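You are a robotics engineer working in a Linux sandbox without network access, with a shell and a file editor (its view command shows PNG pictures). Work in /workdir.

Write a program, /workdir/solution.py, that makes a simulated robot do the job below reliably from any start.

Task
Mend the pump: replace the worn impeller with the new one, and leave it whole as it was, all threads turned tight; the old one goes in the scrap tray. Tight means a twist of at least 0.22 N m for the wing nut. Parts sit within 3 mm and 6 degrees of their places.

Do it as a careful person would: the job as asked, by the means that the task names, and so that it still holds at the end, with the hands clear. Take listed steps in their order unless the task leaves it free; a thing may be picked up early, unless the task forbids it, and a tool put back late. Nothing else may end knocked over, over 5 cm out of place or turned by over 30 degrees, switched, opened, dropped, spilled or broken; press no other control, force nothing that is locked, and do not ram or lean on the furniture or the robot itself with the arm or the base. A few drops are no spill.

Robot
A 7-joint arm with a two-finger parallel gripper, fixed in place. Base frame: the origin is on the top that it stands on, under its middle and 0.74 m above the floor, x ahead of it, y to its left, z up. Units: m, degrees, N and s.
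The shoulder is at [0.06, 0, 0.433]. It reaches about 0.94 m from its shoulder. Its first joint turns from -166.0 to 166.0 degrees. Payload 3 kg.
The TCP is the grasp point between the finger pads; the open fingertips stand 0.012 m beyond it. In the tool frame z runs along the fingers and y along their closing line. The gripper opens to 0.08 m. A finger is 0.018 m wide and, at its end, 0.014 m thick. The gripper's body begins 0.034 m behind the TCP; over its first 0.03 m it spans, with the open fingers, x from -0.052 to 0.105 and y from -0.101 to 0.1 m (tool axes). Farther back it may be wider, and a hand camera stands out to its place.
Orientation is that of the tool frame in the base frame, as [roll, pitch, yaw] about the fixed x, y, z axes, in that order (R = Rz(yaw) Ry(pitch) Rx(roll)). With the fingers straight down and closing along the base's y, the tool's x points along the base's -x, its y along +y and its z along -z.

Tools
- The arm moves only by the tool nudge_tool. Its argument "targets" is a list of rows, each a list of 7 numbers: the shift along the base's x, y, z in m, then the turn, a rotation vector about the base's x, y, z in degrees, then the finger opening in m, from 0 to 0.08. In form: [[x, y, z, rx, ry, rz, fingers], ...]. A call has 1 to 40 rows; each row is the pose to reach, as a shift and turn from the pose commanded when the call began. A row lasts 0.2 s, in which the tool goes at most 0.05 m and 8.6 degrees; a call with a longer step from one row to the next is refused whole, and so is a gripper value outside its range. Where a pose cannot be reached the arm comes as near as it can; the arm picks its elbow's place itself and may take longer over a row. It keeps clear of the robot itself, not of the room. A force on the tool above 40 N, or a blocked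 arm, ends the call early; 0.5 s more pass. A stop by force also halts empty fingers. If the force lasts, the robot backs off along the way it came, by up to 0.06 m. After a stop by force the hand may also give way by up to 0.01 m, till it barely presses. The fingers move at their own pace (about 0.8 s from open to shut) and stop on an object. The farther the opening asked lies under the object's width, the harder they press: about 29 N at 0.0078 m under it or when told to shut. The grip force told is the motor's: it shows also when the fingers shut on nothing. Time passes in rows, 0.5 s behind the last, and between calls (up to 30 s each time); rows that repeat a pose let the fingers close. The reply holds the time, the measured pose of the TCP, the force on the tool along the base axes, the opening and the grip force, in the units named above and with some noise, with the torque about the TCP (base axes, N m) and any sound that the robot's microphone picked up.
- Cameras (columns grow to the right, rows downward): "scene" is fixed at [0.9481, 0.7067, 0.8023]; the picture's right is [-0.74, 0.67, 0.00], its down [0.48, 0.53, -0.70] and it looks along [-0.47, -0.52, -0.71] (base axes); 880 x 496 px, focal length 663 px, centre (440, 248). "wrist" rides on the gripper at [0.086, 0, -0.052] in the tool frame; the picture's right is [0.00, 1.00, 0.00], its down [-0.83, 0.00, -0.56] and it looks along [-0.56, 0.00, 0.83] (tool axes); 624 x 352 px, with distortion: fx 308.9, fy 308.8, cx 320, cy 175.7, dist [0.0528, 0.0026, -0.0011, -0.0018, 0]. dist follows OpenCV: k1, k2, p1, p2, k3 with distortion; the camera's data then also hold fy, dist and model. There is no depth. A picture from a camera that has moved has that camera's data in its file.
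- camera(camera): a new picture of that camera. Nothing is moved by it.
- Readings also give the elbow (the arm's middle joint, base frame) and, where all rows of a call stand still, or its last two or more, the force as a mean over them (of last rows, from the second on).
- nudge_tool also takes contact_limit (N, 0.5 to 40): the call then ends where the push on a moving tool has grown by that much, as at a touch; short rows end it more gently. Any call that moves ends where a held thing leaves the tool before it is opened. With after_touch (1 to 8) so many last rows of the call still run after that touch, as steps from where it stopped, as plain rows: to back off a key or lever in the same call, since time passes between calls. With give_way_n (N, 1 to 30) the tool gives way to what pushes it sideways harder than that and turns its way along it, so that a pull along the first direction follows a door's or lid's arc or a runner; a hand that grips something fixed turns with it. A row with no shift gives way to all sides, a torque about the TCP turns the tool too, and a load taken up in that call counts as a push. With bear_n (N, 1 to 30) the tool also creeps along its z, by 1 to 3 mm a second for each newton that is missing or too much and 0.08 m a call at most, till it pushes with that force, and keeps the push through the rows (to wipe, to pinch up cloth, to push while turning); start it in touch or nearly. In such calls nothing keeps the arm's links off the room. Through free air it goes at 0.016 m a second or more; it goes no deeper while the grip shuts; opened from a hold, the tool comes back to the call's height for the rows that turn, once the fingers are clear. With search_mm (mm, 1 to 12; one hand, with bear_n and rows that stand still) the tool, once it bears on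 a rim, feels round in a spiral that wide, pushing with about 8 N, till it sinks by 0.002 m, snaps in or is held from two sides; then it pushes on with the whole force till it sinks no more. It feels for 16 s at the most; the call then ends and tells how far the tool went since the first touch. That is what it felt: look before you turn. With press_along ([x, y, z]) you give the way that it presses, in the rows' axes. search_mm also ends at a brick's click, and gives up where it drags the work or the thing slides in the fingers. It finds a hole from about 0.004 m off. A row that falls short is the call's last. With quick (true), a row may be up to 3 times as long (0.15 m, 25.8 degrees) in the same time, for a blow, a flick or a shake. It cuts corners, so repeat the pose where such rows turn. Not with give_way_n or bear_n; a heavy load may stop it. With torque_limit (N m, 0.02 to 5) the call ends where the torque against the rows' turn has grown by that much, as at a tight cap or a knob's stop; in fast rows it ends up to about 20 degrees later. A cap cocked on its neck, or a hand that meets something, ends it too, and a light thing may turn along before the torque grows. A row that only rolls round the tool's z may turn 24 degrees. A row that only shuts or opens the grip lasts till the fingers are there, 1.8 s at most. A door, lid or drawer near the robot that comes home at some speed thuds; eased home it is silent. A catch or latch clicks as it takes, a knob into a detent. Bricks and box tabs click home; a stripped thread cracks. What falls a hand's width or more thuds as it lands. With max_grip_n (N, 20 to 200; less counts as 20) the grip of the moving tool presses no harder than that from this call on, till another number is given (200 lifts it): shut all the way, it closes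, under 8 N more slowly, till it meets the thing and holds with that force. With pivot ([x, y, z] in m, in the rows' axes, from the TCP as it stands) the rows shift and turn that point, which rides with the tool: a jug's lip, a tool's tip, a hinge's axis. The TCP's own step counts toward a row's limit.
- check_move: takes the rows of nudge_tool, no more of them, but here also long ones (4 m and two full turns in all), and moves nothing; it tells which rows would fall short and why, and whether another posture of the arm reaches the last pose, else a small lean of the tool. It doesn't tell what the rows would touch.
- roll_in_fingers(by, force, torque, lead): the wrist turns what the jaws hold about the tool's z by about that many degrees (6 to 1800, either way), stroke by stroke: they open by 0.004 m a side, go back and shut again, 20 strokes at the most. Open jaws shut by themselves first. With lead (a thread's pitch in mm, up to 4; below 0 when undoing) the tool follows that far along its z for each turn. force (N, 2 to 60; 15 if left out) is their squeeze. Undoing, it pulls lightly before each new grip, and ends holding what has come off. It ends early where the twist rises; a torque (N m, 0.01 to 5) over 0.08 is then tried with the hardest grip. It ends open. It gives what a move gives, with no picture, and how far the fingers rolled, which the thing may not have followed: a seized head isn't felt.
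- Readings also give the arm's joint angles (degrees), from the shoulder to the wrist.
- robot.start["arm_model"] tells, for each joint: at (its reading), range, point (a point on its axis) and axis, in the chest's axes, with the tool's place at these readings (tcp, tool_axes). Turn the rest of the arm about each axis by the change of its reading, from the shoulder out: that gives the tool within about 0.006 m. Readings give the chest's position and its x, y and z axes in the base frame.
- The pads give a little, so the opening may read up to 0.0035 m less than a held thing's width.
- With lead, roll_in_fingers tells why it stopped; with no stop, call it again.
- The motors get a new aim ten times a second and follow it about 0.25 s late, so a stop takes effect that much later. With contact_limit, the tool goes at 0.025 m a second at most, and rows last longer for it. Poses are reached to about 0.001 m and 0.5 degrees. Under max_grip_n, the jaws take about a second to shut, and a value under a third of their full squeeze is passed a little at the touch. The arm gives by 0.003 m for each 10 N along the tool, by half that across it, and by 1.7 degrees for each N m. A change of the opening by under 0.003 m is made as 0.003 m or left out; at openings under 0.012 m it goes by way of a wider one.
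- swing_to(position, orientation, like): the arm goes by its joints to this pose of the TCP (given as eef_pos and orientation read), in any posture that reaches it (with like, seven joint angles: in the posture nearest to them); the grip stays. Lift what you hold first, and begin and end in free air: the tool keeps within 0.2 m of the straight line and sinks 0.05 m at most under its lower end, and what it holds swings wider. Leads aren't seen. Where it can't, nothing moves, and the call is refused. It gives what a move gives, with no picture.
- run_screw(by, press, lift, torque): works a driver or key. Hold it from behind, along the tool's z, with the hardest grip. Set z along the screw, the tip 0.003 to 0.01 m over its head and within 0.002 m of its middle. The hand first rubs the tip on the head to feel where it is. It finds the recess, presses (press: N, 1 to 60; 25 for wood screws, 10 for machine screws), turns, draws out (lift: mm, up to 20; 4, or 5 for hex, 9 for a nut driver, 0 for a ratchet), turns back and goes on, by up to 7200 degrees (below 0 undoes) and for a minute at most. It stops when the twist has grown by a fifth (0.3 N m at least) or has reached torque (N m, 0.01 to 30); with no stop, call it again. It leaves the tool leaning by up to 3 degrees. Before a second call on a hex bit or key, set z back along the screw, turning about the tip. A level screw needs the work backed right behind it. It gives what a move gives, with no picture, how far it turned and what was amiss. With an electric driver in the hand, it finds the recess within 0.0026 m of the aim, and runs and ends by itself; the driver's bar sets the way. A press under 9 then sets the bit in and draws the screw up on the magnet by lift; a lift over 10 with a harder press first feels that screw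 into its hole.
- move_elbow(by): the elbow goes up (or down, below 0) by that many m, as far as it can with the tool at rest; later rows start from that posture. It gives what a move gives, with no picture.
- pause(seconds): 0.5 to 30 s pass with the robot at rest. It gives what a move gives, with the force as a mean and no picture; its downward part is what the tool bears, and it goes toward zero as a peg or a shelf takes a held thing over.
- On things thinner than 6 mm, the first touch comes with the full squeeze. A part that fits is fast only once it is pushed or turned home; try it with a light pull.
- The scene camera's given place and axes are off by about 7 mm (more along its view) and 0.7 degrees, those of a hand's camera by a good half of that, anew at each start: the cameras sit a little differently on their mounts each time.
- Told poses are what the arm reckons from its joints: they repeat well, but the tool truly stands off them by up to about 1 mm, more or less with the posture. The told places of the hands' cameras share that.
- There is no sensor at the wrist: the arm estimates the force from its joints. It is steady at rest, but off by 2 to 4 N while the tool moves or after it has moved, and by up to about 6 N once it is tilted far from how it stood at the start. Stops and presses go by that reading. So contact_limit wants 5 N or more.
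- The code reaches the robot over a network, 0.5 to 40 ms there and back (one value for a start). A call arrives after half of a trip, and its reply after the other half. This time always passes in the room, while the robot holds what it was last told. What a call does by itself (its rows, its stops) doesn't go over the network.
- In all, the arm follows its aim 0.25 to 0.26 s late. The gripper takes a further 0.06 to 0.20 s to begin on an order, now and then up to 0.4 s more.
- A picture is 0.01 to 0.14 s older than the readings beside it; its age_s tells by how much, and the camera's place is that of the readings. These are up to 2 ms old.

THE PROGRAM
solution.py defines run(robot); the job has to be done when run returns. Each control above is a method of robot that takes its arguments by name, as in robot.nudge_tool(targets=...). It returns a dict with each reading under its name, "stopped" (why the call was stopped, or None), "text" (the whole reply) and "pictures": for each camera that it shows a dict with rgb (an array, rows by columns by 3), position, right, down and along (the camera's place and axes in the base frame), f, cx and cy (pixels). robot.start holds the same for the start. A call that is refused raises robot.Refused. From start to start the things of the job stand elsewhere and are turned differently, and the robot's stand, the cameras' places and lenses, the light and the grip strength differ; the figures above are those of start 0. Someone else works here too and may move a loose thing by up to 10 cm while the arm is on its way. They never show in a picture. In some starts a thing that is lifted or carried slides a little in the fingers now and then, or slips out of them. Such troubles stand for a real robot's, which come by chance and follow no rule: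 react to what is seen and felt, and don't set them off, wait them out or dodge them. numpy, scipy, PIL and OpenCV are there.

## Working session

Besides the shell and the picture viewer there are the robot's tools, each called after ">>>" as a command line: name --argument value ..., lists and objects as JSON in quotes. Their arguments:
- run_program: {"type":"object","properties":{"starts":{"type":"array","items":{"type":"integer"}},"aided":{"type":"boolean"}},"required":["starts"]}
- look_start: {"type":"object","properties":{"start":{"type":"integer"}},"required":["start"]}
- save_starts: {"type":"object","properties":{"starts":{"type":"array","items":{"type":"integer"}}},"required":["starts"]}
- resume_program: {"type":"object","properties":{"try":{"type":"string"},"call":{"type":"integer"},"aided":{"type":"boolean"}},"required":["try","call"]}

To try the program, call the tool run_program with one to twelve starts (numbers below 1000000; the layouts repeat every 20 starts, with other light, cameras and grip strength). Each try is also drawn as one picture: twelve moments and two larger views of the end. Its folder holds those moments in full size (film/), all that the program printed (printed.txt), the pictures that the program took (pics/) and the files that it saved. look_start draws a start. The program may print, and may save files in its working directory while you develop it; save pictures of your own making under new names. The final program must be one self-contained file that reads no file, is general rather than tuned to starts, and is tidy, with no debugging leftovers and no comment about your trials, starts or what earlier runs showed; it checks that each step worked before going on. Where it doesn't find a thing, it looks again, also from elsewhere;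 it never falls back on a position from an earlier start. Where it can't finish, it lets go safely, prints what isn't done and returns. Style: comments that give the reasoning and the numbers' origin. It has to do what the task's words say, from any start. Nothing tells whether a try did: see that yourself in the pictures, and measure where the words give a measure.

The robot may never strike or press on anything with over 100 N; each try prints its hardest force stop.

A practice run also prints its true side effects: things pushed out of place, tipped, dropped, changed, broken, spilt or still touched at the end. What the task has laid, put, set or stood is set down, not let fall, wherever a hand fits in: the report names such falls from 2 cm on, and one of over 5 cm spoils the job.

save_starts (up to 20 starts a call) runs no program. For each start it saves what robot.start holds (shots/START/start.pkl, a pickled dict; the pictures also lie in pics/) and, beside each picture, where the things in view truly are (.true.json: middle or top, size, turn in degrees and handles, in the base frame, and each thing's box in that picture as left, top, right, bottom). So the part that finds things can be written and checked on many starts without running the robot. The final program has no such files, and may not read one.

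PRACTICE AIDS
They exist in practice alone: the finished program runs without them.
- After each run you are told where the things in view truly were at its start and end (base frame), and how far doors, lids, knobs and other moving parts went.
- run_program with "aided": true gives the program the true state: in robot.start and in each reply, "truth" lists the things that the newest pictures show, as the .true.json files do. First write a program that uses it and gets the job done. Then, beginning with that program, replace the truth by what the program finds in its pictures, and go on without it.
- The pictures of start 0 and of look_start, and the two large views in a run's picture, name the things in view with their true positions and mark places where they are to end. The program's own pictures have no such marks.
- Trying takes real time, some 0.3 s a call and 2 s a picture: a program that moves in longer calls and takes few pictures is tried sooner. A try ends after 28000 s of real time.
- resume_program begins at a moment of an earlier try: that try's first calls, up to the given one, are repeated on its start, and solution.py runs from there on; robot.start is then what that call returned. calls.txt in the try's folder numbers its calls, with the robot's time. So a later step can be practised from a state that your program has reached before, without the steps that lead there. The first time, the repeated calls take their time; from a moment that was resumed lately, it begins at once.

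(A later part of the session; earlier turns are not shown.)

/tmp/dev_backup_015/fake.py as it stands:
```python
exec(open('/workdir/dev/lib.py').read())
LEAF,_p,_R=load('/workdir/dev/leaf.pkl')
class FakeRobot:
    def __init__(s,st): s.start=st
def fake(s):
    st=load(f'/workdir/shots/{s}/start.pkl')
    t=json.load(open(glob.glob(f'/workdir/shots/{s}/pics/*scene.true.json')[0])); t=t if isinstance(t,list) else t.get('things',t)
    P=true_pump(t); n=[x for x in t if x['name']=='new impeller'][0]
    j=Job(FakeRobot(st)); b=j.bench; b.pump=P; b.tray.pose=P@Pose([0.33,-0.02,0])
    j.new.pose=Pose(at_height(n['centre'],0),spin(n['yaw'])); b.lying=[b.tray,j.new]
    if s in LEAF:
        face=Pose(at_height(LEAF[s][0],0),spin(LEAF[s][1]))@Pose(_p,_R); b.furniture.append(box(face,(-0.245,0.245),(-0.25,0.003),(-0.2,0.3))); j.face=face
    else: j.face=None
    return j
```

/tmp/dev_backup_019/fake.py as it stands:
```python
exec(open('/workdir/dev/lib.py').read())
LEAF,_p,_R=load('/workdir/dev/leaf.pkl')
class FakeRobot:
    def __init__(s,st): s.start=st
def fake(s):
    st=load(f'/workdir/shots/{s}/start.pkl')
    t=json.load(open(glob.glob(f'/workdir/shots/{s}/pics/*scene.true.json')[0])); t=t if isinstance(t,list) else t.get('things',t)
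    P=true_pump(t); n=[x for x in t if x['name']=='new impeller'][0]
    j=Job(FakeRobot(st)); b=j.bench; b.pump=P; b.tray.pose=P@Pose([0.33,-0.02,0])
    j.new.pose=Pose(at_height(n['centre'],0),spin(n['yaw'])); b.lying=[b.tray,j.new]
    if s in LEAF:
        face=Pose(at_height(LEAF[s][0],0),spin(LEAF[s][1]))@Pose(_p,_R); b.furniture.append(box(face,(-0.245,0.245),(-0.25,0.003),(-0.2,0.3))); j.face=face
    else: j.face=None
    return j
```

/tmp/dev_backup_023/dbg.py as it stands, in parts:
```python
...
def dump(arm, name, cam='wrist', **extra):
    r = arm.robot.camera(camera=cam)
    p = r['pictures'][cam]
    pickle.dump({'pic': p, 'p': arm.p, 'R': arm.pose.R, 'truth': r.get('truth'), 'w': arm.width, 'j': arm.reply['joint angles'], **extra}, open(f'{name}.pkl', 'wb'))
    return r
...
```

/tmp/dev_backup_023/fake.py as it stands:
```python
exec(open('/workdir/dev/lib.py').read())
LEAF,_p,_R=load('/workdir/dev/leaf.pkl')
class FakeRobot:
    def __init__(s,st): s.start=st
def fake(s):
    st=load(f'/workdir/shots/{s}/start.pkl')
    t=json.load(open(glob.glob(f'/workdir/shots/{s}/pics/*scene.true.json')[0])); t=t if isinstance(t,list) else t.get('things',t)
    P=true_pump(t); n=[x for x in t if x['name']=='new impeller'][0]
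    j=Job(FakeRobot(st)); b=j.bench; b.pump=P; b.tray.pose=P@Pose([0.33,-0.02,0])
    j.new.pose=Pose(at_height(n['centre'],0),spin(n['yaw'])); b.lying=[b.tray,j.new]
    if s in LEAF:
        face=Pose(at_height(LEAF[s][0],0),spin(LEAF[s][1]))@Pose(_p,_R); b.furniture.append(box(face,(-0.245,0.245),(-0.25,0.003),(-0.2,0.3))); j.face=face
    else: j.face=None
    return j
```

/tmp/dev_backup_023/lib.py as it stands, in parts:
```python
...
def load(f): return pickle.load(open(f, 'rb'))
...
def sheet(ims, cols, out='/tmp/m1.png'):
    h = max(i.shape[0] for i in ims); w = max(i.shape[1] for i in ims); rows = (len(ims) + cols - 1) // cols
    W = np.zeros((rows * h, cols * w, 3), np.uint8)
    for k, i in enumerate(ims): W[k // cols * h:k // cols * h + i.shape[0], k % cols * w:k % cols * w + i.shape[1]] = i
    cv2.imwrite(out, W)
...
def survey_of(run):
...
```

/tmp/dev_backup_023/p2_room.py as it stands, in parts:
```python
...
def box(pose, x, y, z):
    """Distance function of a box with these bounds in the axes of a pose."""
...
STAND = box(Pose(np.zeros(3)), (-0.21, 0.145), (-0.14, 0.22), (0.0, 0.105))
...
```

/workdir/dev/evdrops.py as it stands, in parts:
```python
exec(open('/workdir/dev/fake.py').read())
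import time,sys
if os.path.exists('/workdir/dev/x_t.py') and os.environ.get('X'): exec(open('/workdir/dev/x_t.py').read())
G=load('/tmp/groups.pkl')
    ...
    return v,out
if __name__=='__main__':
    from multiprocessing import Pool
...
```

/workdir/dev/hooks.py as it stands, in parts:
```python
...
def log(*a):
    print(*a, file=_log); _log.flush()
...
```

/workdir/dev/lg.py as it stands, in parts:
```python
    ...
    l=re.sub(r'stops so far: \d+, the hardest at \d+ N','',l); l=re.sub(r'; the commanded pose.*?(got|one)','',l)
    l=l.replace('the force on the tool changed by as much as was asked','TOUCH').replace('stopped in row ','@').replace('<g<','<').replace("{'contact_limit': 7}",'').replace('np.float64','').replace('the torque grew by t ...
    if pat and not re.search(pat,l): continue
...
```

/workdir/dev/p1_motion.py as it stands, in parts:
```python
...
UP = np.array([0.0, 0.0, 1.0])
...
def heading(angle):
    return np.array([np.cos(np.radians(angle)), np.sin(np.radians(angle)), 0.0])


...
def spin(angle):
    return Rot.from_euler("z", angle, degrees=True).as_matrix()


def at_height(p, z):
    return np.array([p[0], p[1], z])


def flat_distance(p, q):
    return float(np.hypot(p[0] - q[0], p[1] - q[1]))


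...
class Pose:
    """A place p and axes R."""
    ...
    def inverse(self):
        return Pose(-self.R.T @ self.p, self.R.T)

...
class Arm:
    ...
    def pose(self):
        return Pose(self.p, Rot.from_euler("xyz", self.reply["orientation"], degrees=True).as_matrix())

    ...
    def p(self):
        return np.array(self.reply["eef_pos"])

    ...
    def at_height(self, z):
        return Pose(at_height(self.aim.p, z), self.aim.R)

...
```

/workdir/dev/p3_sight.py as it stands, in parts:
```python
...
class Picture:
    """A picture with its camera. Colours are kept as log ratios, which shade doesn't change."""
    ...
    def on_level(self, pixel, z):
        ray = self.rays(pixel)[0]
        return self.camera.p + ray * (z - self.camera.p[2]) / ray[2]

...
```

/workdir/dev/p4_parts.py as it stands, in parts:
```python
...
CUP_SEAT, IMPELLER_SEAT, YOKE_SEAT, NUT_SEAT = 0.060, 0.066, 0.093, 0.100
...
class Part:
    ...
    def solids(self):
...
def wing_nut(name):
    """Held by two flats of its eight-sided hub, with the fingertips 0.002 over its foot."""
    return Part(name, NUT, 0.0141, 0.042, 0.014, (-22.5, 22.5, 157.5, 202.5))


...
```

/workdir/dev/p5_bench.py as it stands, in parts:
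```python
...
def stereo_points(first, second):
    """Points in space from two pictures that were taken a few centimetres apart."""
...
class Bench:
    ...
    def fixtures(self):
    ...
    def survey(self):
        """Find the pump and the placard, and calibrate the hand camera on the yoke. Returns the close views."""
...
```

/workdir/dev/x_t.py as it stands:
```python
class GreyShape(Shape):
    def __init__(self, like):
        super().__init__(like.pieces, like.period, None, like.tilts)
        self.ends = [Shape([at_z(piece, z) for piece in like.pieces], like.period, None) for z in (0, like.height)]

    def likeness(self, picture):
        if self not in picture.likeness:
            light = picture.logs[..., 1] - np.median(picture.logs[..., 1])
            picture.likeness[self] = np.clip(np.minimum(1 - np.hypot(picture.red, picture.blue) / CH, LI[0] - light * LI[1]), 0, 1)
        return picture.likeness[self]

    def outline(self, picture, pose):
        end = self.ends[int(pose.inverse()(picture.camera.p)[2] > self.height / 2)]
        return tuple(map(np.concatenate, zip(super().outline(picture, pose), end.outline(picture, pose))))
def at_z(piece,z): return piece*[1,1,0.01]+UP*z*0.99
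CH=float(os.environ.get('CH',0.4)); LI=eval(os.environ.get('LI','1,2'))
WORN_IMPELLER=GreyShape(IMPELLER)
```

>>> run_program --starts '[0,1,2,3,4,5,6,7,8,9,12,17]' --aided true

```text
start 0: the program ran to its end; ended at 2178 s after 1094 calls; force stops 0; side effects: none; picture: runs/025_start0/film.png
truly, at the start (base frame, m): new impeller middle [0.493, 0.064, 0.01], turned -174.0 degrees; impeller cup middle [0.48, 0.17, 0.076], turned 180.0 degrees; clamp yoke middle [0.48, 0.156, 0.105], turned 180.0 degrees; wing nut middle [0.48, 0.114, 0.109], turned 180.0 degrees; wing nut middle [0.529, 0.198, 0.109], turned 180.0 degrees; wing nut middle [0.432, 0.198, 0.109], turned 180.0 degrees; pump scrap top [0.81, 0.15, 0.004], turned 180.0 degrees
truly, at the end (base frame, m): new impeller middle [0.493, 0.064, 0.01], turned -174.0 degrees; impeller cup middle [0.681, 0.085, 0.016], turned 128.0 degrees; clamp yoke middle [0.677, 0.201, 0.012], turned -131.0 degrees; wing nut middle [0.746, 0.25, 0.009], turned -78.0 degrees; wing nut middle [0.741, 0.02, 0.009], turned -51.0 degrees; wing nut middle [0.786, 0.055, 0.009], turned -123.0 degrees; worn impeller middle [0.489, 0.169, 0.089], turned -174.0 degrees; pump scrap top [0.81, 0.15, 0.004], turned 180.0 degrees; pump leaflet middle [0.409, -0.127, 0.133], turned -167.0 degrees
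Stopped: the worn impeller has fallen and can't be stood up. Not done: put the worn impeller in the scrap tray; fit the new impeller; fit the cup; fit the yoke; tighten the first wing nut; tighten the second wing nut; tighten the third wing nut.

start 1: the program ran to its end; ended at 1928 s after 1031 calls; force stops 1, the hardest at 62 N; side effects: impeller worn was dropped, not set down; picture: runs/025_start1/film.png
truly, at the start (base frame, m): new impeller middle [0.244, 0.119, 0.01], turned 36.0 degrees; impeller cup middle [0.48, 0.07, 0.076], turned 180.0 degrees; clamp yoke middle [0.48, 0.056, 0.105], turned 180.0 degrees; wing nut middle [0.48, 0.014, 0.109], turned -180.0 degrees; wing nut middle [0.528, 0.098, 0.109], turned -180.0 degrees; wing nut middle [0.432, 0.098, 0.109], turned -180.0 degrees; pump scrap top [0.81, 0.05, 0.004], turned 180.0 degrees; pump leaflet middle [0.611, -0.294, 0.133], turned 178.0 degrees; wire spool middle [0.418, -0.477, 0.323], turned -125.0 degrees
truly, at the end (base frame, m): new impeller middle [0.244, 0.119, 0.01], turned 36.0 degrees; impeller cup middle [0.676, 0.119, 0.016], turned -154.0 degrees; clamp yoke middle [0.665, -0.063, 0.012], turned 158.0 degrees; wing nut middle [0.696, 0.05, 0.009], turned -33.0 degrees; wing nut middle [0.535, -0.091, 0.009], turned -78.0 degrees; wing nut middle [0.771, -0.086, 0.009], turned -75.0 degrees; worn impeller middle [0.754, 0.046, 0.026], turned 96.0 degrees; pump scrap top [0.81, 0.05, 0.004], turned -180.0 degrees; wire spool middle [0.418, -0.477, 0.323], turned -125.0 degrees; pump leaflet middle [0.611, -0.294, 0.133], turned 178.0 degrees; penetrating oil can middle [0.62, -0.49, 0.381], turned 0.0 degrees
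Stopped: the arm did not get to its place. Not done: put the worn impeller in the scrap tray; fit the new impeller; fit the cup; fit the yoke; tighten the first wing nut; tighten the second wing nut; tighten the third wing nut.

start 2: the program ran to its end; ended at 590 s after 375 calls; force stops 0; side effects: none; picture: runs/025_start2/film.png
truly, at the start (base frame, m): new impeller middle [0.283, 0.202, 0.01], turned -150.0 degrees; impeller cup middle [0.48, 0.07, 0.076], turned 180.0 degrees; clamp yoke middle [0.48, 0.056, 0.105], turned 180.0 degrees; wing nut middle [0.48, 0.014, 0.109], turned 180.0 degrees; wing nut middle [0.529, 0.098, 0.109], turned 180.0 degrees; wing nut middle [0.432, 0.098, 0.109], turned 180.0 degrees; pump scrap top [0.81, 0.05, 0.004], turned 180.0 degrees
truly, at the end (base frame, m): new impeller middle [0.283, 0.202, 0.01], turned -150.0 degrees; impeller cup middle [0.48, 0.07, 0.076], turned 180.0 degrees; clamp yoke middle [0.699, 0.124, 0.024], turned 96.0 degrees; wing nut middle [0.763, 0.148, 0.009], turned -116.0 degrees; wing nut middle [0.775, -0.082, 0.009], turned -74.0 degrees; wing nut middle [0.699, 0.146, 0.009], turned -48.0 degrees; pump scrap top [0.811, 0.049, 0.004], turned 180.0 degrees; pump leaflet middle [0.485, -0.239, 0.133], turned 173.0 degrees; scrap tray middle [0.811, 0.049, 0.015], turned 180.0 degrees; penetrating oil can middle [0.62, -0.49, 0.381], turned 0.0 degrees
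Stopped: the arm did not get to its place. Not done: take off the yoke; take off the cup; put the worn impeller in the scrap tray; fit the new impeller; fit the cup; fit the yoke; tighten the first wing nut; tighten the second wing nut; tighten the third wing nut.

start 3: the program ran to its end; ended at 1239 s after 695 calls; force stops 2, the hardest at 43 N; side effects: lubricant can was pushed out of place; picture: runs/025_start3/film.png
truly, at the start (base frame, m): new impeller middle [0.484, -0.076, 0.01], turned -50.0 degrees; impeller cup middle [0.43, 0.12, 0.076], turned 180.0 degrees; clamp yoke middle [0.43, 0.106, 0.105], turned 180.0 degrees; wing nut middle [0.43, 0.064, 0.109], turned -180.0 degrees; wing nut middle [0.478, 0.148, 0.109], turned -180.0 degrees; wing nut middle [0.382, 0.148, 0.109], turned -180.0 degrees; pump scrap top [0.76, 0.1, 0.004], turned 180.0 degrees; pump leaflet middle [0.471, -0.241, 0.133], turned 178.0 degrees; wire spool middle [0.368, -0.427, 0.323], turned -125.0 degrees; penetrating oil can middle [0.57, -0.44, 0.381], turned 0.0 degrees; lid middle [0.57, -0.44, 0.453], turned 0.0 degrees
truly, at the end (base frame, m): new impeller middle [0.484, -0.076, 0.01], turned -50.0 degrees; impeller cup middle [0.63, 0.175, 0.016], turned -163.0 degrees; clamp yoke middle [0.618, -0.014, 0.012], turned 165.0 degrees; wing nut middle [0.646, 0.099, 0.009], turned -43.0 degrees; wing nut middle [0.72, -0.036, 0.009], turned -71.0 degrees; wing nut middle [0.765, 0.004, 0.009], turned -127.0 degrees; worn impeller middle [0.598, -0.075, 0.015], turned 12.0 degrees; pump scrap top [0.76, 0.1, 0.004], turned 180.0 degrees; penetrating oil can middle [0.667, -0.477, 0.381], turned -63.0 degrees; pump leaflet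 middle [0.471, -0.241, 0.133], turned 178.0 degrees
truly, parts that move: swaging press lever turns from 0 (shut) to 100 (open) degrees: -0 at the start, -0 to -0 on the way, -0 at the end; arbor press lever turns from 0 (shut) to 110 (open) degrees: -0 at the start, -0 to -0 on the way, -0 at the end
Stopped: the arm did not get to its place. Not done: put the worn impeller in the scrap tray; fit the new impeller; fit the cup; fit the yoke; tighten the first wing nut; tighten the second wing nut; tighten the third wing nut.

start 4: the program ran to its end; ended at 1001 s after 645 calls; force stops 0; side effects: impeller new on the floor; picture: runs/025_start4/film.png
truly, at the start (base frame, m): new impeller middle [0.319, 0.151, 0.01], turned 9.0 degrees; impeller cup middle [0.48, 0.12, 0.076], turned 180.0 degrees; clamp yoke middle [0.48, 0.106, 0.105], turned 180.0 degrees; wing nut middle [0.48, 0.064, 0.109], turned 180.0 degrees; wing nut middle [0.529, 0.148, 0.109], turned 180.0 degrees; wing nut middle [0.432, 0.148, 0.109], turned 180.0 degrees; pump scrap top [0.81, 0.1, 0.004], turned 180.0 degrees; pump leaflet middle [0.403, -0.16, 0.133], turned -176.0 degrees
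truly, at the end (base frame, m): new impeller middle [0.177, 1.571, -0.719], turned 82.0 degrees; impeller cup middle [0.681, 0.16, 0.016], turned 135.0 degrees; clamp yoke middle [0.67, 0.035, 0.012], turned -128.0 degrees; wing nut middle [0.671, 0.234, 0.009], turned -47.0 degrees; wing nut middle [0.747, -0.028, 0.009], turned -49.0 degrees; wing nut middle [0.746, 0.194, 0.009], turned -82.0 degrees; worn impeller middle [0.812, 0.105, 0.014], turned -78.0 degrees; pump scrap top [0.811, 0.1, 0.004], turned -180.0 degrees; scrap tray middle [0.811, 0.1, 0.015], turned -180.0 degrees; pump leaflet middle [0.403, -0.16, 0.133], turned -176.0 degrees; penetrating oil can middle [0.62, -0.44, 0.381], turned 0.0 degrees
Stopped: the new impeller has fallen and is not to be seen. Not done: fit the new impeller; fit the cup; fit the yoke; tighten the first wing nut; tighten the second wing nut; tighten the third wing nut.

start 5: the program ran to its end; ended at 869 s after 578 calls; force stops 0; side effects: pump scrap was pushed out of place; pump scrap is still touched; picture: runs/025_start5/film.png
truly, at the start (base frame, m): new impeller middle [0.277, 0.025, 0.01], turned 138.0 degrees; impeller cup middle [0.48, 0.07, 0.076], turned 180.0 degrees; clamp yoke middle [0.48, 0.056, 0.105], turned 180.0 degrees; wing nut middle [0.48, 0.014, 0.109], turned 180.0 degrees; wing nut middle [0.529, 0.098, 0.109], turned 180.0 degrees; wing nut middle [0.432, 0.098, 0.109], turned 180.0 degrees; pump scrap top [0.81, 0.05, 0.004], turned 180.0 degrees
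truly, at the end (base frame, m): new impeller middle [0.277, 0.025, 0.01], turned 138.0 degrees; impeller cup middle [0.68, 0.13, 0.016], turned -124.0 degrees; clamp yoke middle [0.663, -0.057, 0.012], turned 146.0 degrees; wing nut middle [0.695, 0.056, 0.009], turned -33.0 degrees; wing nut middle [0.56, -0.08, 0.009], turned 73.0 degrees; wing nut middle [0.781, -0.049, 0.009], turned -132.0 degrees; worn impeller middle [0.804, 0.304, 0.279], turned 147.0 degrees; pump scrap top [0.799, 0.301, 0.268], turned 171.0 degrees; scrap tray middle [0.797, 0.301, 0.278], turned 171.0 degrees
Stopped: the worn impeller has fallen and is not to be seen. Not done: put the worn impeller in the scrap tray; fit the new impeller; fit the cup; fit the yoke; tighten the first wing nut; tighten the second wing nut; tighten the third wing nut.

start 6: the program ran to its end; ended at 2599 s after 1338 calls; force stops 0; side effects: impeller worn was dropped, not set down; picture: runs/025_start6/film.png
truly, at the start (base frame, m): new impeller middle [0.34, 0.243, 0.01], turned 87.0 degrees; impeller cup middle [0.29, 0.389, 0.076], turned -135.0 degrees; clamp yoke middle [0.3, 0.379, 0.105], turned -135.0 degrees; wing nut middle [0.33, 0.349, 0.109], turned -135.0 degrees; wing nut middle [0.304, 0.443, 0.109], turned -135.0 degrees; wing nut middle [0.236, 0.374, 0.109], turned -135.0 degrees; pump scrap top [0.537, 0.608, 0.004], turned -135.0 degrees
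truly, at the end (base frame, m): impeller cup middle [0.4, 0.52, 0.016], turned -134.0 degrees; clamp yoke middle [0.512, 0.445, 0.012], turned -104.0 degrees; wing nut middle [0.412, 0.608, 0.009], turned -8.0 degrees; wing nut middle [0.361, 0.58, 0.009], turned -6.0 degrees; worn impeller middle [0.464, 0.561, 0.021], turned 143.0 degrees; pump scrap top [0.542, 0.608, 0.004], turned -133.0 degrees; scrap tray middle [0.542, 0.608, 0.015], turned -133.0 degrees
Stopped: the worn impeller has fallen and can't be stood up. Not done: put the worn impeller in the scrap tray; fit the new impeller; fit the cup; fit the yoke; tighten the first wing nut; tighten the second wing nut; tighten the third wing nut.

start 7: the program ran to its end; ended at 595 s after 372 calls; force stops 0; side effects: none; picture: runs/025_start7/film.png
truly, at the start (base frame, m): new impeller middle [0.182, 0.474, 0.01], turned -173.0 degrees; impeller cup middle [0.29, 0.389, 0.076], turned -135.0 degrees; clamp yoke middle [0.3, 0.379, 0.105], turned -135.0 degrees; wing nut middle [0.329, 0.349, 0.109], turned -135.0 degrees; wing nut middle [0.304, 0.443, 0.109], turned -135.0 degrees; wing nut middle [0.236, 0.374, 0.109], turned -135.0 degrees; pump scrap top [0.537, 0.608, 0.004], turned -135.0 degrees; pump leaflet middle [0.517, 0.187, 0.133], turned -132.0 degrees; wire spool middle [0.633, -0.042, 0.323], turned -80.0 degrees; penetrating oil can middle [0.785, 0.092, 0.381], turned 45.0 degrees; lid middle [0.785, 0.092, 0.453], turned 45.0 degrees
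truly, at the end (base frame, m): new impeller middle [0.182, 0.474, 0.01], turned -173.0 degrees; impeller cup middle [0.29, 0.389, 0.076], turned -135.0 degrees; clamp yoke middle [0.338, 0.579, 0.013], turned -157.0 degrees; wing nut middle [0.579, 0.51, 0.009], turned -54.0 degrees; wing nut middle [0.401, 0.609, 0.009], turned -7.0 degrees; pump scrap top [0.539, 0.61, 0.004], turned -136.0 degrees; pump leaflet middle [0.517, 0.187, 0.133], turned -132.0 degrees; scrap tray middle [0.539, 0.61, 0.015], turned -136.0 degrees
Stopped: the arm did not get to its place. Not done: take off the yoke; take off the cup; put the worn impeller in the scrap tray; fit the new impeller; fit the cup; fit the yoke; tighten the first wing nut; tighten the second wing nut; tighten the third wing nut.

start 8: the program ran to its end; ended at 8914 s after 5620 calls; force stops 0; side effects: none; picture: runs/025_start8/film.png
truly, at the start (base frame, m): new impeller middle [0.267, 0.219, 0.01], turned 6.0 degrees; impeller cup middle [0.48, 0.17, 0.076], turned 180.0 degrees; clamp yoke middle [0.48, 0.156, 0.105], turned 180.0 degrees; wing nut middle [0.48, 0.114, 0.109], turned -180.0 degrees; wing nut middle [0.528, 0.198, 0.109], turned -180.0 degrees; wing nut middle [0.432, 0.198, 0.109], turned -180.0 degrees; pump scrap top [0.81, 0.15, 0.004], turned 180.0 degrees; pump leaflet middle [0.517, -0.121, 0.133], turned 165.0 degrees; wire spool middle [0.418, -0.377, 0.323], turned -125.0 degrees; penetrating oil can middle [0.62, -0.39, 0.381], turned 0.0 degrees; wire spool middle [0.34, -0.377, 0.323], turned 139.0 degrees; wire spool middle [0.26, -0.377, 0.323], turned 117.0 degrees
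truly, at the end (base frame, m): new impeller middle [0.265, 0.22, 0.01], turned 6.0 degrees; impeller cup middle [0.66, 0.175, 0.016], turned -179.0 degrees; clamp yoke middle [0.667, 0.036, 0.012], turned 169.0 degrees; wing nut middle [0.641, 0.254, 0.009], turned -43.0 degrees; wing nut middle [0.771, 0.015, 0.009], turned -67.0 degrees; wing nut middle [0.695, 0.24, 0.009], turned -47.0 degrees; worn impeller middle [0.265, 0.22, 0.03], turned 43.0 degrees; pump scrap top [0.81, 0.15, 0.004], turned 180.0 degrees; pump leaflet middle [0.517, -0.121, 0.133], turned 165.0 degrees; wire spool middle [0.418, -0.377, 0.323], turned -125.0 degrees; wire spool middle [0.34, -0.377, 0.323], turned 139.0 degrees; penetrating oil can middle [0.62, -0.39, 0.381], turned 0.0 degrees; wire spool middle [0.26, -0.377, 0.323], turned 117.0 degrees; scrap tray middle [0.81, 0.15, 0.015], turned 180.0 degrees
Stopped: the new impeller keeps getting lost. Not done: fit the new impeller; fit the cup; fit the yoke; tighten the first wing nut; tighten the second wing nut; tighten the third wing nut.

start 9: the program ran to its end; ended at 869 s after 527 calls; force stops 0; side effects: none; picture: runs/025_start9/film.png
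truly, at the start (base frame, m): new impeller middle [0.348, 0.395, 0.01], turned 94.0 degrees; impeller cup middle [0.219, 0.46, 0.076], turned -135.0 degrees; clamp yoke middle [0.229, 0.45, 0.105], turned -135.0 degrees; wing nut middle [0.259, 0.42, 0.109], turned -135.0 degrees; wing nut middle [0.234, 0.514, 0.109], turned -135.0 degrees; wing nut middle [0.165, 0.445, 0.109], turned -135.0 degrees; pump scrap top [0.467, 0.679, 0.004], turned -135.0 degrees
truly, at the end (base frame, m): impeller cup middle [0.219, 0.46, 0.076], turned -135.0 degrees; clamp yoke middle [0.343, 0.711, 0.012], turned -75.0 degrees; wing nut middle [0.28, 0.648, 0.009], turned 3.0 degrees; wing nut middle [0.528, 0.555, 0.009], turned -62.0 degrees; wing nut middle [0.326, 0.68, 0.009], turned 1.0 degrees; worn impeller middle [0.454, 0.663, 0.014], turned 149.0 degrees; pump scrap top [0.467, 0.679, 0.004], turned -135.0 degrees; pump leaflet middle [0.432, 0.222, 0.133], turned -129.0 degrees; scrap tray middle [0.467, 0.679, 0.015], turned -135.0 degrees; penetrating oil can middle [0.714, 0.163, 0.381], turned 45.0 degrees
Stopped: the arm did not get to its place. Not done: fit the yoke; tighten the first wing nut; tighten the second wing nut; tighten the third wing nut.

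start 12: the program ran to its end; ended at 1470 s after 756 calls; force stops 0; side effects: none; picture: runs/025_start12/film.png
truly, at the start (base frame, m): new impeller middle [0.265, -0.348, 0.01], turned -117.0 degrees; impeller cup middle [0.389, -0.29, 0.076], turned 135.0 degrees; clamp yoke middle [0.379, -0.3, 0.105], turned 135.0 degrees; wing nut middle [0.349, -0.33, 0.109], turned 135.0 degrees; wing nut middle [0.443, -0.304, 0.109], turned 135.0 degrees; wing nut middle [0.374, -0.236, 0.109], turned 135.0 degrees; pump scrap top [0.608, -0.537, 0.004], turned 135.0 degrees; wire spool middle [-0.042, -0.633, 0.323], turned -170.0 degrees; penetrating oil can middle [0.092, -0.785, 0.381], turned -45.0 degrees; pump leaflet middle [0.264, -0.568, 0.133], turned 131.0 degrees
truly, at the end (base frame, m): new impeller middle [0.265, -0.348, 0.01], turned -117.0 degrees; impeller cup middle [0.538, -0.418, 0.016], turned 154.0 degrees; clamp yoke middle [0.441, -0.508, 0.012], turned 158.0 degrees; wing nut middle [0.502, -0.581, 0.009], turned -136.0 degrees; wing nut middle [0.612, -0.407, 0.009], turned -104.0 degrees; wing nut middle [0.584, -0.358, 0.009], turned -102.0 degrees; worn impeller middle [0.299, -0.436, 0.021], turned -152.0 degrees; pump scrap top [0.608, -0.537, 0.004], turned 135.0 degrees; pump leaflet middle [0.264, -0.568, 0.133], turned 131.0 degrees; penetrating oil can middle [0.092, -0.785, 0.381], turned -45.0 degrees; wire spool middle [-0.042, -0.633, 0.323], turned -170.0 degrees; scrap tray middle [0.608, -0.537, 0.015], turned 135.0 degrees
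truly, parts that move: swaging press lever turns from 0 (shut) to 100 (open) degrees: -0 at the start, -0 to -0 on the way, -0 at the end
Stopped: the worn impeller has fallen and can't be stood up. Not done: put the worn impeller in the scrap tray; fit the new impeller; fit the cup; fit the yoke; tighten the first wing nut; tighten the second wing nut; tighten the third wing nut.

start 17: the program ran to its end; ended at 1002 s after 589 calls; force stops 2, the hardest at 53 N; side effects: impeller worn was dropped, not set down; picture: runs/025_start17/film.png
truly, at the start (base frame, m): new impeller middle [0.356, 0.092, 0.01], turned -113.0 degrees; impeller cup middle [0.361, 0.318, 0.076], turned -135.0 degrees; clamp yoke middle [0.371, 0.308, 0.105], turned -135.0 degrees; wing nut middle [0.4, 0.279, 0.109], turned -135.0 degrees; wing nut middle [0.375, 0.372, 0.109], turned -135.0 degrees; wing nut middle [0.306, 0.304, 0.109], turned -135.0 degrees; pump scrap top [0.608, 0.538, 0.004], turned -135.0 degrees; wire spool middle [0.648, -0.168, 0.323], turned -176.0 degrees; wire spool middle [0.591, -0.224, 0.323], turned 162.0 degrees; wire spool middle [0.537, -0.279, 0.323], turned -157.0 degrees; pump leaflet middle [0.669, 0.167, 0.133], turned -140.0 degrees; penetrating oil can middle [0.856, 0.021, 0.381], turned 45.0 degrees; lid middle [0.856, 0.021, 0.453], turned 45.0 degrees
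truly, at the end (base frame, m): new impeller middle [0.356, 0.092, 0.01], turned -113.0 degrees; impeller cup middle [0.487, 0.453, 0.016], turned -134.0 degrees; clamp yoke middle [0.585, 0.355, 0.012], turned -160.0 degrees; wing nut middle [0.505, 0.286, 0.009], turned -35.0 degrees; wing nut middle [0.466, 0.523, 0.009], turned -16.0 degrees; wing nut middle [0.506, 0.569, 0.009], turned -30.0 degrees; worn impeller middle [0.532, 0.461, 0.023], turned -137.0 degrees; pump scrap top [0.609, 0.538, 0.004], turned -135.0 degrees; pump leaflet middle [0.669, 0.167, 0.133], turned -140.0 degrees
truly, parts that move: arbor press lever turns from 0 (shut) to 110 (open) degrees: -0 at the start, -0 to -0 on the way, -0 at the end
Stopped: the hand was stopped on its way up. Not done: put the worn impeller in the scrap tray; fit the new impeller; fit the cup; fit the yoke; tighten the first wing nut; tighten the second wing nut; tighten the third wing nut.
```

```bash
cd /workdir; for s in 0 1 2 3 4 5 6 7 9 12 17; do echo "== $s"; awk '/^[0-9]+ /{n=$1} /INJECTED|SLIPPED|>> fallen_in|>> grab|>> find_again/{print n, $0}' runs/025_start$s/log.txt | sed -e "s/   >> //; s/np.float64//g; s/[(),']//g; s/ impeller//" | grep -v "find_again" | cut -c1-90 | head -11; done
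```

```text
== 0
352 INJECTED yoke at [660.0 100.0 160.0]
352 SLIPPED
370 fallen_in yoke 0.78 [645.8 118.4 7.1] y78.3 10 548
375 grab yoke 0.0
381 INJECTED yoke at [660.0 190.0 50.0]
381 SLIPPED
398 fallen_in yoke 0.77 [648.6 182.6 0.0] y92.2 0 442
454 INJECTED worn at [561.0 173.0 168.0]
454 SLIPPED
471 fallen_in worn 0.66 [532.5 96.7 45.4] y-178.9 110 747
478 grab worn None
== 1
360 INJECTED yoke at [670.0 -51.0 159.0]
360 SLIPPED
380 fallen_in yoke 0.79 [670.3 -51.1 0.0] y9.9 0 508
399 INJECTED yoke at [670.0 -50.0 87.0]
399 SLIPPED
419 fallen_in yoke 0.79 [671.2 -49.4 0.0] y10.1 0 511
484 INJECTED worn at [780.0 46.0 190.0]
484 SLIPPED
504 fallen_in worn 0.49 [794.7 29.8 22.0] y-176.3 88 426
510 grab worn -34
513 INJECTED worn at [775.0 46.0 190.0]
== 2
== 3
404 INJECTED worn at [510.0 123.0 168.0]
404 SLIPPED
421 fallen_in worn 0.29 [416.6 100.9 80.1] y133.0 90 489
436 fallen_in worn 0.43 [316.4 98.9 24.6] y-84.3 100 230
452 fallen_in worn 0.4 [586.1 -84.2 0.0] y20.9 0 740
467 fallen_in worn 0.32 [403.2 220.5 20.1] y2.0 90 124
482 fallen_in worn 0.0 None None 328
500 fallen_in worn 0.53 [315.9 50.8 20.9] y91.6 83 655
508 grab worn None
527 fallen_in worn 0.41 [336.5 63.2 20.1] y-89.1 90 515
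546 fallen_in worn 0.0 None None 557
== 4
395 INJECTED worn at [670.0 115.0 179.0]
395 SLIPPED
412 fallen_in worn 0.15 [723.4 -6.8 0.0] y43.0 0 364
428 fallen_in worn 0.0 None None 189
443 fallen_in worn 0.29 [387.8 69.6 38.1] y-88.1 90 528
460 fallen_in worn 0.41 [714.3 -26.4 0.0] y37.2 0 397
476 fallen_in worn 0.0 None None 182
493 fallen_in worn 0.0 None None 680
510 fallen_in worn 0.0 None None 180
521 fallen_in worn 0.0 None None 120
536 fallen_in worn 0.31 [436.4 220.0 20.1] y1.2 90 179
== 5
351 INJECTED yoke at [670.0 -45.0 160.0]
351 SLIPPED
368 fallen_in yoke 0.8 [623.6 -12.3 7.8] y4.4 11 490
373 grab yoke 0.0
399 fallen_in yoke 0.8 [670.4 -44.6 0.0] y115.8 0 562
465 INJECTED worn at [814.0 50.0 39.0]
465 SLIPPED
482 fallen_in worn 0.0 None None 141
497 fallen_in worn 0.0 None None 97
518 fallen_in worn 0.0 None None 78
535 fallen_in worn 0.0 None None 151
== 6
355 INJECTED yoke at [503.0 446.0 39.0]
355 SLIPPED
372 fallen_in yoke 0.8 [491.9 432.0 0.0] y106.6 0 526
428 INJECTED worn at [426.0 515.0 180.0]
428 SLIPPED
445 fallen_in worn 0.44 [443.1 489.9 0.0] y28.8 0 432
451 grab worn 0.0
454 INJECTED worn at [470.0 525.0 171.0]
454 SLIPPED
471 fallen_in worn 0.56 [450.9 548.7 20.1] y-160.4 90 466
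479 grab worn None
== 7
== 9
422 INJECTED new at [220.0 460.0 85.0]
422 SLIPPED
439 fallen_in new 0.64 [219.7 460.1 71.5] y44.2 2 490
== 12
404 INJECTED worn at [478.0 -389.0 173.0]
404 SLIPPED
422 fallen_in worn 0.4 [358.8 -408.5 23.2] y140.4 96 621
437 fallen_in worn 0.0 None None 523
452 fallen_in worn 0.43 [341.0 -424.2 0.0] y56.9 0 801
467 fallen_in worn 0.49 [444.1 -255.4 23.8] y137.3 100 277
475 grab worn None
492 fallen_in worn 0.2 [393.3 -312.7 80.1] y-163.1 90 388
507 fallen_in worn 0.47 [341.0 -425.5 0.0] y55.6 0 761
515 grab worn 12.0
518 INJECTED worn at [398.0 -454.0 168.0]
== 17
396 INJECTED worn at [585.0 513.0 190.0]
396 SLIPPED
414 fallen_in worn 0.31 [521.0 447.3 20.1] y37.4 90 398
425 fallen_in worn 0.0 None None 198
440 fallen_in worn 0.06 [327.5 401.2 0.0] y44.3 0 383
455 fallen_in worn 0.28 [534.8 443.0 24.3] y42.6 101 791
466 fallen_in worn 0.0 None None 216
481 fallen_in worn 0.4 [294.4 228.4 20.1] y-45.7 90 761
503 fallen_in worn 0.0 None None 451
510 grab worn None
527 fallen_in worn 0.51 [306.9 184.0 21.4] y139.2 84 414
```

```bash
cd /workdir; cat > dev/mkdrops.py <<'E'
# groups of search pictures (stereo pairs) with the truth -> /tmp/groups2.pkl
exec(open('/workdir/dev/fake.py').read())
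import re,sys
def kind(n): return 'nut' if 'nut' in n else 'worn' if 'worn' in n else 'new' if 'new' in n else 'cup' if 'cup' in n else 'yoke' if 'yoke' in n else 'tray' if 'tray' in n else None
def replay_survey(r):
    global box
    run=r[5:]; j=fake(int(run.split('start')[1])%20); b=j.bench; m,w,P,q,pics,ds,_=survey_of(run)
    it=iter(ds); b.white=w; b.furniture=[]; j.arm.travel=lambda *a:None; b.find_pump=lambda s:P
    b.picture=lambda:Picture(next(it)['pic'],None,w)
    real=box; box=lambda pose,*a:(pose.p,pose.R,a)
    try: b.survey()
    finally: box=real
    return b.mount,w,b.pump,[f for f in b.furniture if isinstance(f,tuple)]
def one(r):
    run=r[5:]; out=[]
    if 'views' not in open(r+'/log.txt').read(): return out
    m,w,P,furn=replay_survey(r)
    name=None; cur=[]; seen=[]; before=[]; episode=0; known={}; count={}
    def flush():
        nonlocal cur
        if len(cur)>2 and count.get(episode,0)<12:
            count[episode]=count.get(episode,0)+1
            T={}
            for d in cur:
                for t in d['truth'] or []:
                    if kind(t['name']): T[(kind(t['name']),tuple(np.round(np.array(t['centre'])*200)))]=t
            T=[(k[0],t) for k,t in T.items()]
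            mine=[t for k,t in T if k==name and (k!='nut' or all(np.linalg.norm(np.array(t['centre'])-p)>0.003 for p in before))]
            T+=[(k,t) for k,t in known.items() if k not in [a for a,_ in T] and k not in(name,'nut')]
            out.append(dict(run=run,n=cur[0]['n'],kind=name,place=cur[0]['place'],ns=[d['n'] for d in cur],cal=(m.p,m.R,w),P=(P.p,P.R),furn=furn,true=mine[0] if mine else None,others=[(k,t) for k,t in T if not(mine and t is mine[0])],episode=episode))
        cur=[]
    for l in open(r+'/log.txt'):
        x=re.match(r"   >> close_on \('([a-z ]+)'",l)
        if x: flush(); name=kind(x.group(1)); before=list(seen); episode+=1
        if '>> fallen_in' in l: flush()
        x=re.match(r'(\d+) PIC wrist (\S+)',l)
        if x and int(x.group(1))<1400:
            d=load(r+'/c%04d.pkl'%int(x.group(1))); d['n']=int(x.group(1))
            for t in d['truth'] or []:
                if kind(t['name']): known[kind(t['name'])]=t
            seen+=[np.array(t['centre']) for t in d['truth'] or [] if t['name']=='wing nut' and 'views' not in x.group(2)]
            if 'views' in x.group(2):
                pic=Picture(d['pic']); d['place']=at_height(pic.on_level(pic.lens[:2,2],0.03),0)
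                if cur and len(cur)%2==0 and flat_distance(cur[0]['place'],d['place'])>0.02: flush()
                cur.append(d)
            else: flush()
    flush()
    for g in out:   # the truth from other groups of the same episode
        if not g['true'] and g['kind']!='nut': g['true']=next((h['true'] for h in out if h['episode']==g['episode'] and h['true']),None)
    return out
if __name__=='__main__':
    from multiprocessing import Pool
    cv2.setNumThreads(1)
    old=load('/tmp/groups2.pkl') if os.path.exists('/tmp/groups2.pkl') else []
    runs=sorted(r for pat in sys.argv[1:] for r in glob.glob('runs/'+pat))
    with Pool(2) as p: G=[g for o in p.map(one,runs) for g in o]
    G=[g for g in old if 'runs/'+g['run'] not in runs]+G
    pickle.dump(G,open('/tmp/groups2.pkl','wb'))
    from collections import Counter
    print(len(G),Counter((g['kind'],g['true'] is not None and flat_distance(g['true']['centre'],g['place'])<0.125) for g in G))
E
time python dev/mkdrops.py '025_*'; python - <<'E'
exec(open('/workdir/dev/lib.py').read())
G=load('/tmp/groups2.pkl'); last=None
for g in G:
    if g['kind']=='worn' and g['true']:
        k=(g['run'],str(g['true']['centre']))
        if k!=last: print('\n',g['run'][9:],np.round(Pose(*g['P']).inverse()(g['true']['centre'])*1000).astype(int),'t',g['true']['tilt'],end=' : ')
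        last=k
        if flat_distance(g['true']['centre'],g['place'])<0.125: print(g['n'],end=' ')
E
```

```text
197 Counter({('worn', False): 125, ('worn', True): 50, ('new', False): 12, ('yoke', True): 7, ('new', True): 3})

 0 [ 9 -1 89] t 47 : 459 483 524 612 714 895 931 1018 1064 
 1 [313 -31  25] t 90 : 490 
 1 [274 -24  26] t 54 : 519 
 12 [  60 -128   10] t 0 : 440 495 
 12 [  49 -151   21] t 90 : 523 539 
 12 [  48 -149   21] t 90 : 565 
 12 [  39 -166   21] t 90 : 591 
 12 [  37 -165   21] t 90 : 615 
 12 [  36 -165   21] t 90 : 641 
 12 [  38 -166   21] t 90 : 666 
 12 [  38 -165   21] t 90 : 692 
 12 [  39 -166   21] t 90 : 718 743 
 17 [223 -20  23] t 60 : 401 
 3 [ 157 -203   10] t 0 : 440 597 
 3 [ 168 -194   15] t 16 : 639 
 4 [ 235 -146   10] t 0 : 446 
 5 [292  -6 184] t 8 : 470 
 5 [ 91  -7 185] t 8 : 485 
 5 [ 297 -195  184] t 7 : 506 
 5 [292 183 185] t 9 : 521 
 5 [ 104 -195  184] t 9 : 538 
 5 [ 93 181 184] t 9 : 554 
 6 [179 -37  10] t 0 : 433 
 6 [230   8  21] t 90 : 459 
 6 [235  18  21] t 90 : 484 
 6 [242   0  21] t 90 : 606 730 879 1029 1076 
 6 [243   0  21] t 90 : 1102 
 6 [245  -1  21] t 90 : 1226 
 8 [ 24 -10  75] t 18 : 398 422 446 470 495 
 8 [18 -1 76] t 0 : 519 
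real	0m13.833s
user	0m25.092s
sys	0m1.305s
```

```bash
cd /workdir; cat > dev/ev2.py <<'E'
exec(open('/workdir/dev/fake.py').read())
import time,sys
if os.environ.get('X'): exec(open('/workdir/dev/x_t.py').read())
G=load('/tmp/groups2.pkl')
SEAT={'nut':NUT_SEAT,'yoke':YOKE_SEAT,'cup':CUP_SEAT,'worn':IMPELLER_SEAT,'new':IMPELLER_SEAT}
def setup(g):
    s=int(g['run'].split('start')[1])%20; j=fake(s); b=j.bench; P=b.pump=Pose(*g['P'])
    b.furniture=[STAND]+[box(Pose(p,R),*a) for p,R,a in g['furn']]
    def part_of(k): return wing_nut('x') if k=='nut' else b.tray if k=='tray' else getattr(j,k)
    part=part_of(g['kind']); part.seat=P@Pose(UP*SEAT[g['kind']])
    al=[Picture(load('/workdir/runs/%s/c%04d.pkl'%(g['run'],n))['pic'],Pose(*g['cal'][:2]),g['cal'][2]) for n in g['ns']]; pics=al[::2]
    others=[]
    for k,t in g['others']:
        q=part_of(k)
        if q is part: continue
        h={'nut':0.009,'yoke':0.01175,'cup':0.016,'worn':0.01,'new':0.01,'tray':0.015}[k]
        q.pose=Pose(np.array(t['centre'])-UP*h,spin(t['yaw']))
        if k=='yoke': q.pose=Pose(q.pose.p-0.014*heading(t['yaw']+90),spin(t['yaw']+90))
        others.append(q)
    if b.tray not in others: others.append(b.tray)
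    b.clamped=any(k=='yoke' and t['centre'][2]>0.09 for k,t in g['others']); b.lying=[o for o in others if o.pose.p[2]<0.01]
    return j,b,P,part,pics,list(zip(al[::2],al[1::2])),others
def mm(v): return str(np.round(np.array(v)*1000).astype(int).tolist()).replace(' ','')
def tag(g): return '%s %d'%(g['run'][1:].replace('start',''),g['n'])
def pick(*names): return [g for g in G if tag(g) in names]
E
cat > /tmp/t12.py <<'E'
exec(open('/workdir/dev/ev2.py').read())
ims=[]
for g in pick('25_0 459','25_1 490','25_12 440','25_12 523','25_17 401','25_3 440','25_4 446','25_6 459'):
    j,b,P,part,pics,pairs,others=setup(g); pts=np.vstack([stereo_points(*p) for p in pairs])
    taken=b.furniture+[s for o in others for s in o.solids()]
    gaps=np.min([d(pts) for d in taken+b.fixtures()]+[pts[:,2]-0.003],axis=0)
    im=np.full((360,360,3),30,np.uint8); c=P.inverse()(g['place'])
    def uv(p): q=P.inverse()(p)-c; return int(180+q[0]*1000),int(180-q[1]*1000)
    for p,gap in zip(pts,gaps):
        z=np.clip(p[2]/0.06,0,1); cv2.circle(im,uv(p),1,(110,110,110) if gap<0.004 else (int(255*(1-z)),255,int(255*z)) if p[2]<0.06 else (0,0,255),-1)
    cv2.circle(im,uv(np.array(g['true']['centre'])),26,(255,0,255),1); cv2.putText(im,tag(g)+' t%d'%g['true']['tilt'],(2,12),0,0.45,(0,255,0)); ims.append(im)
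sheet(ims,4)
E
python /tmp/t12.py && echo ok
```

```text
ok
```

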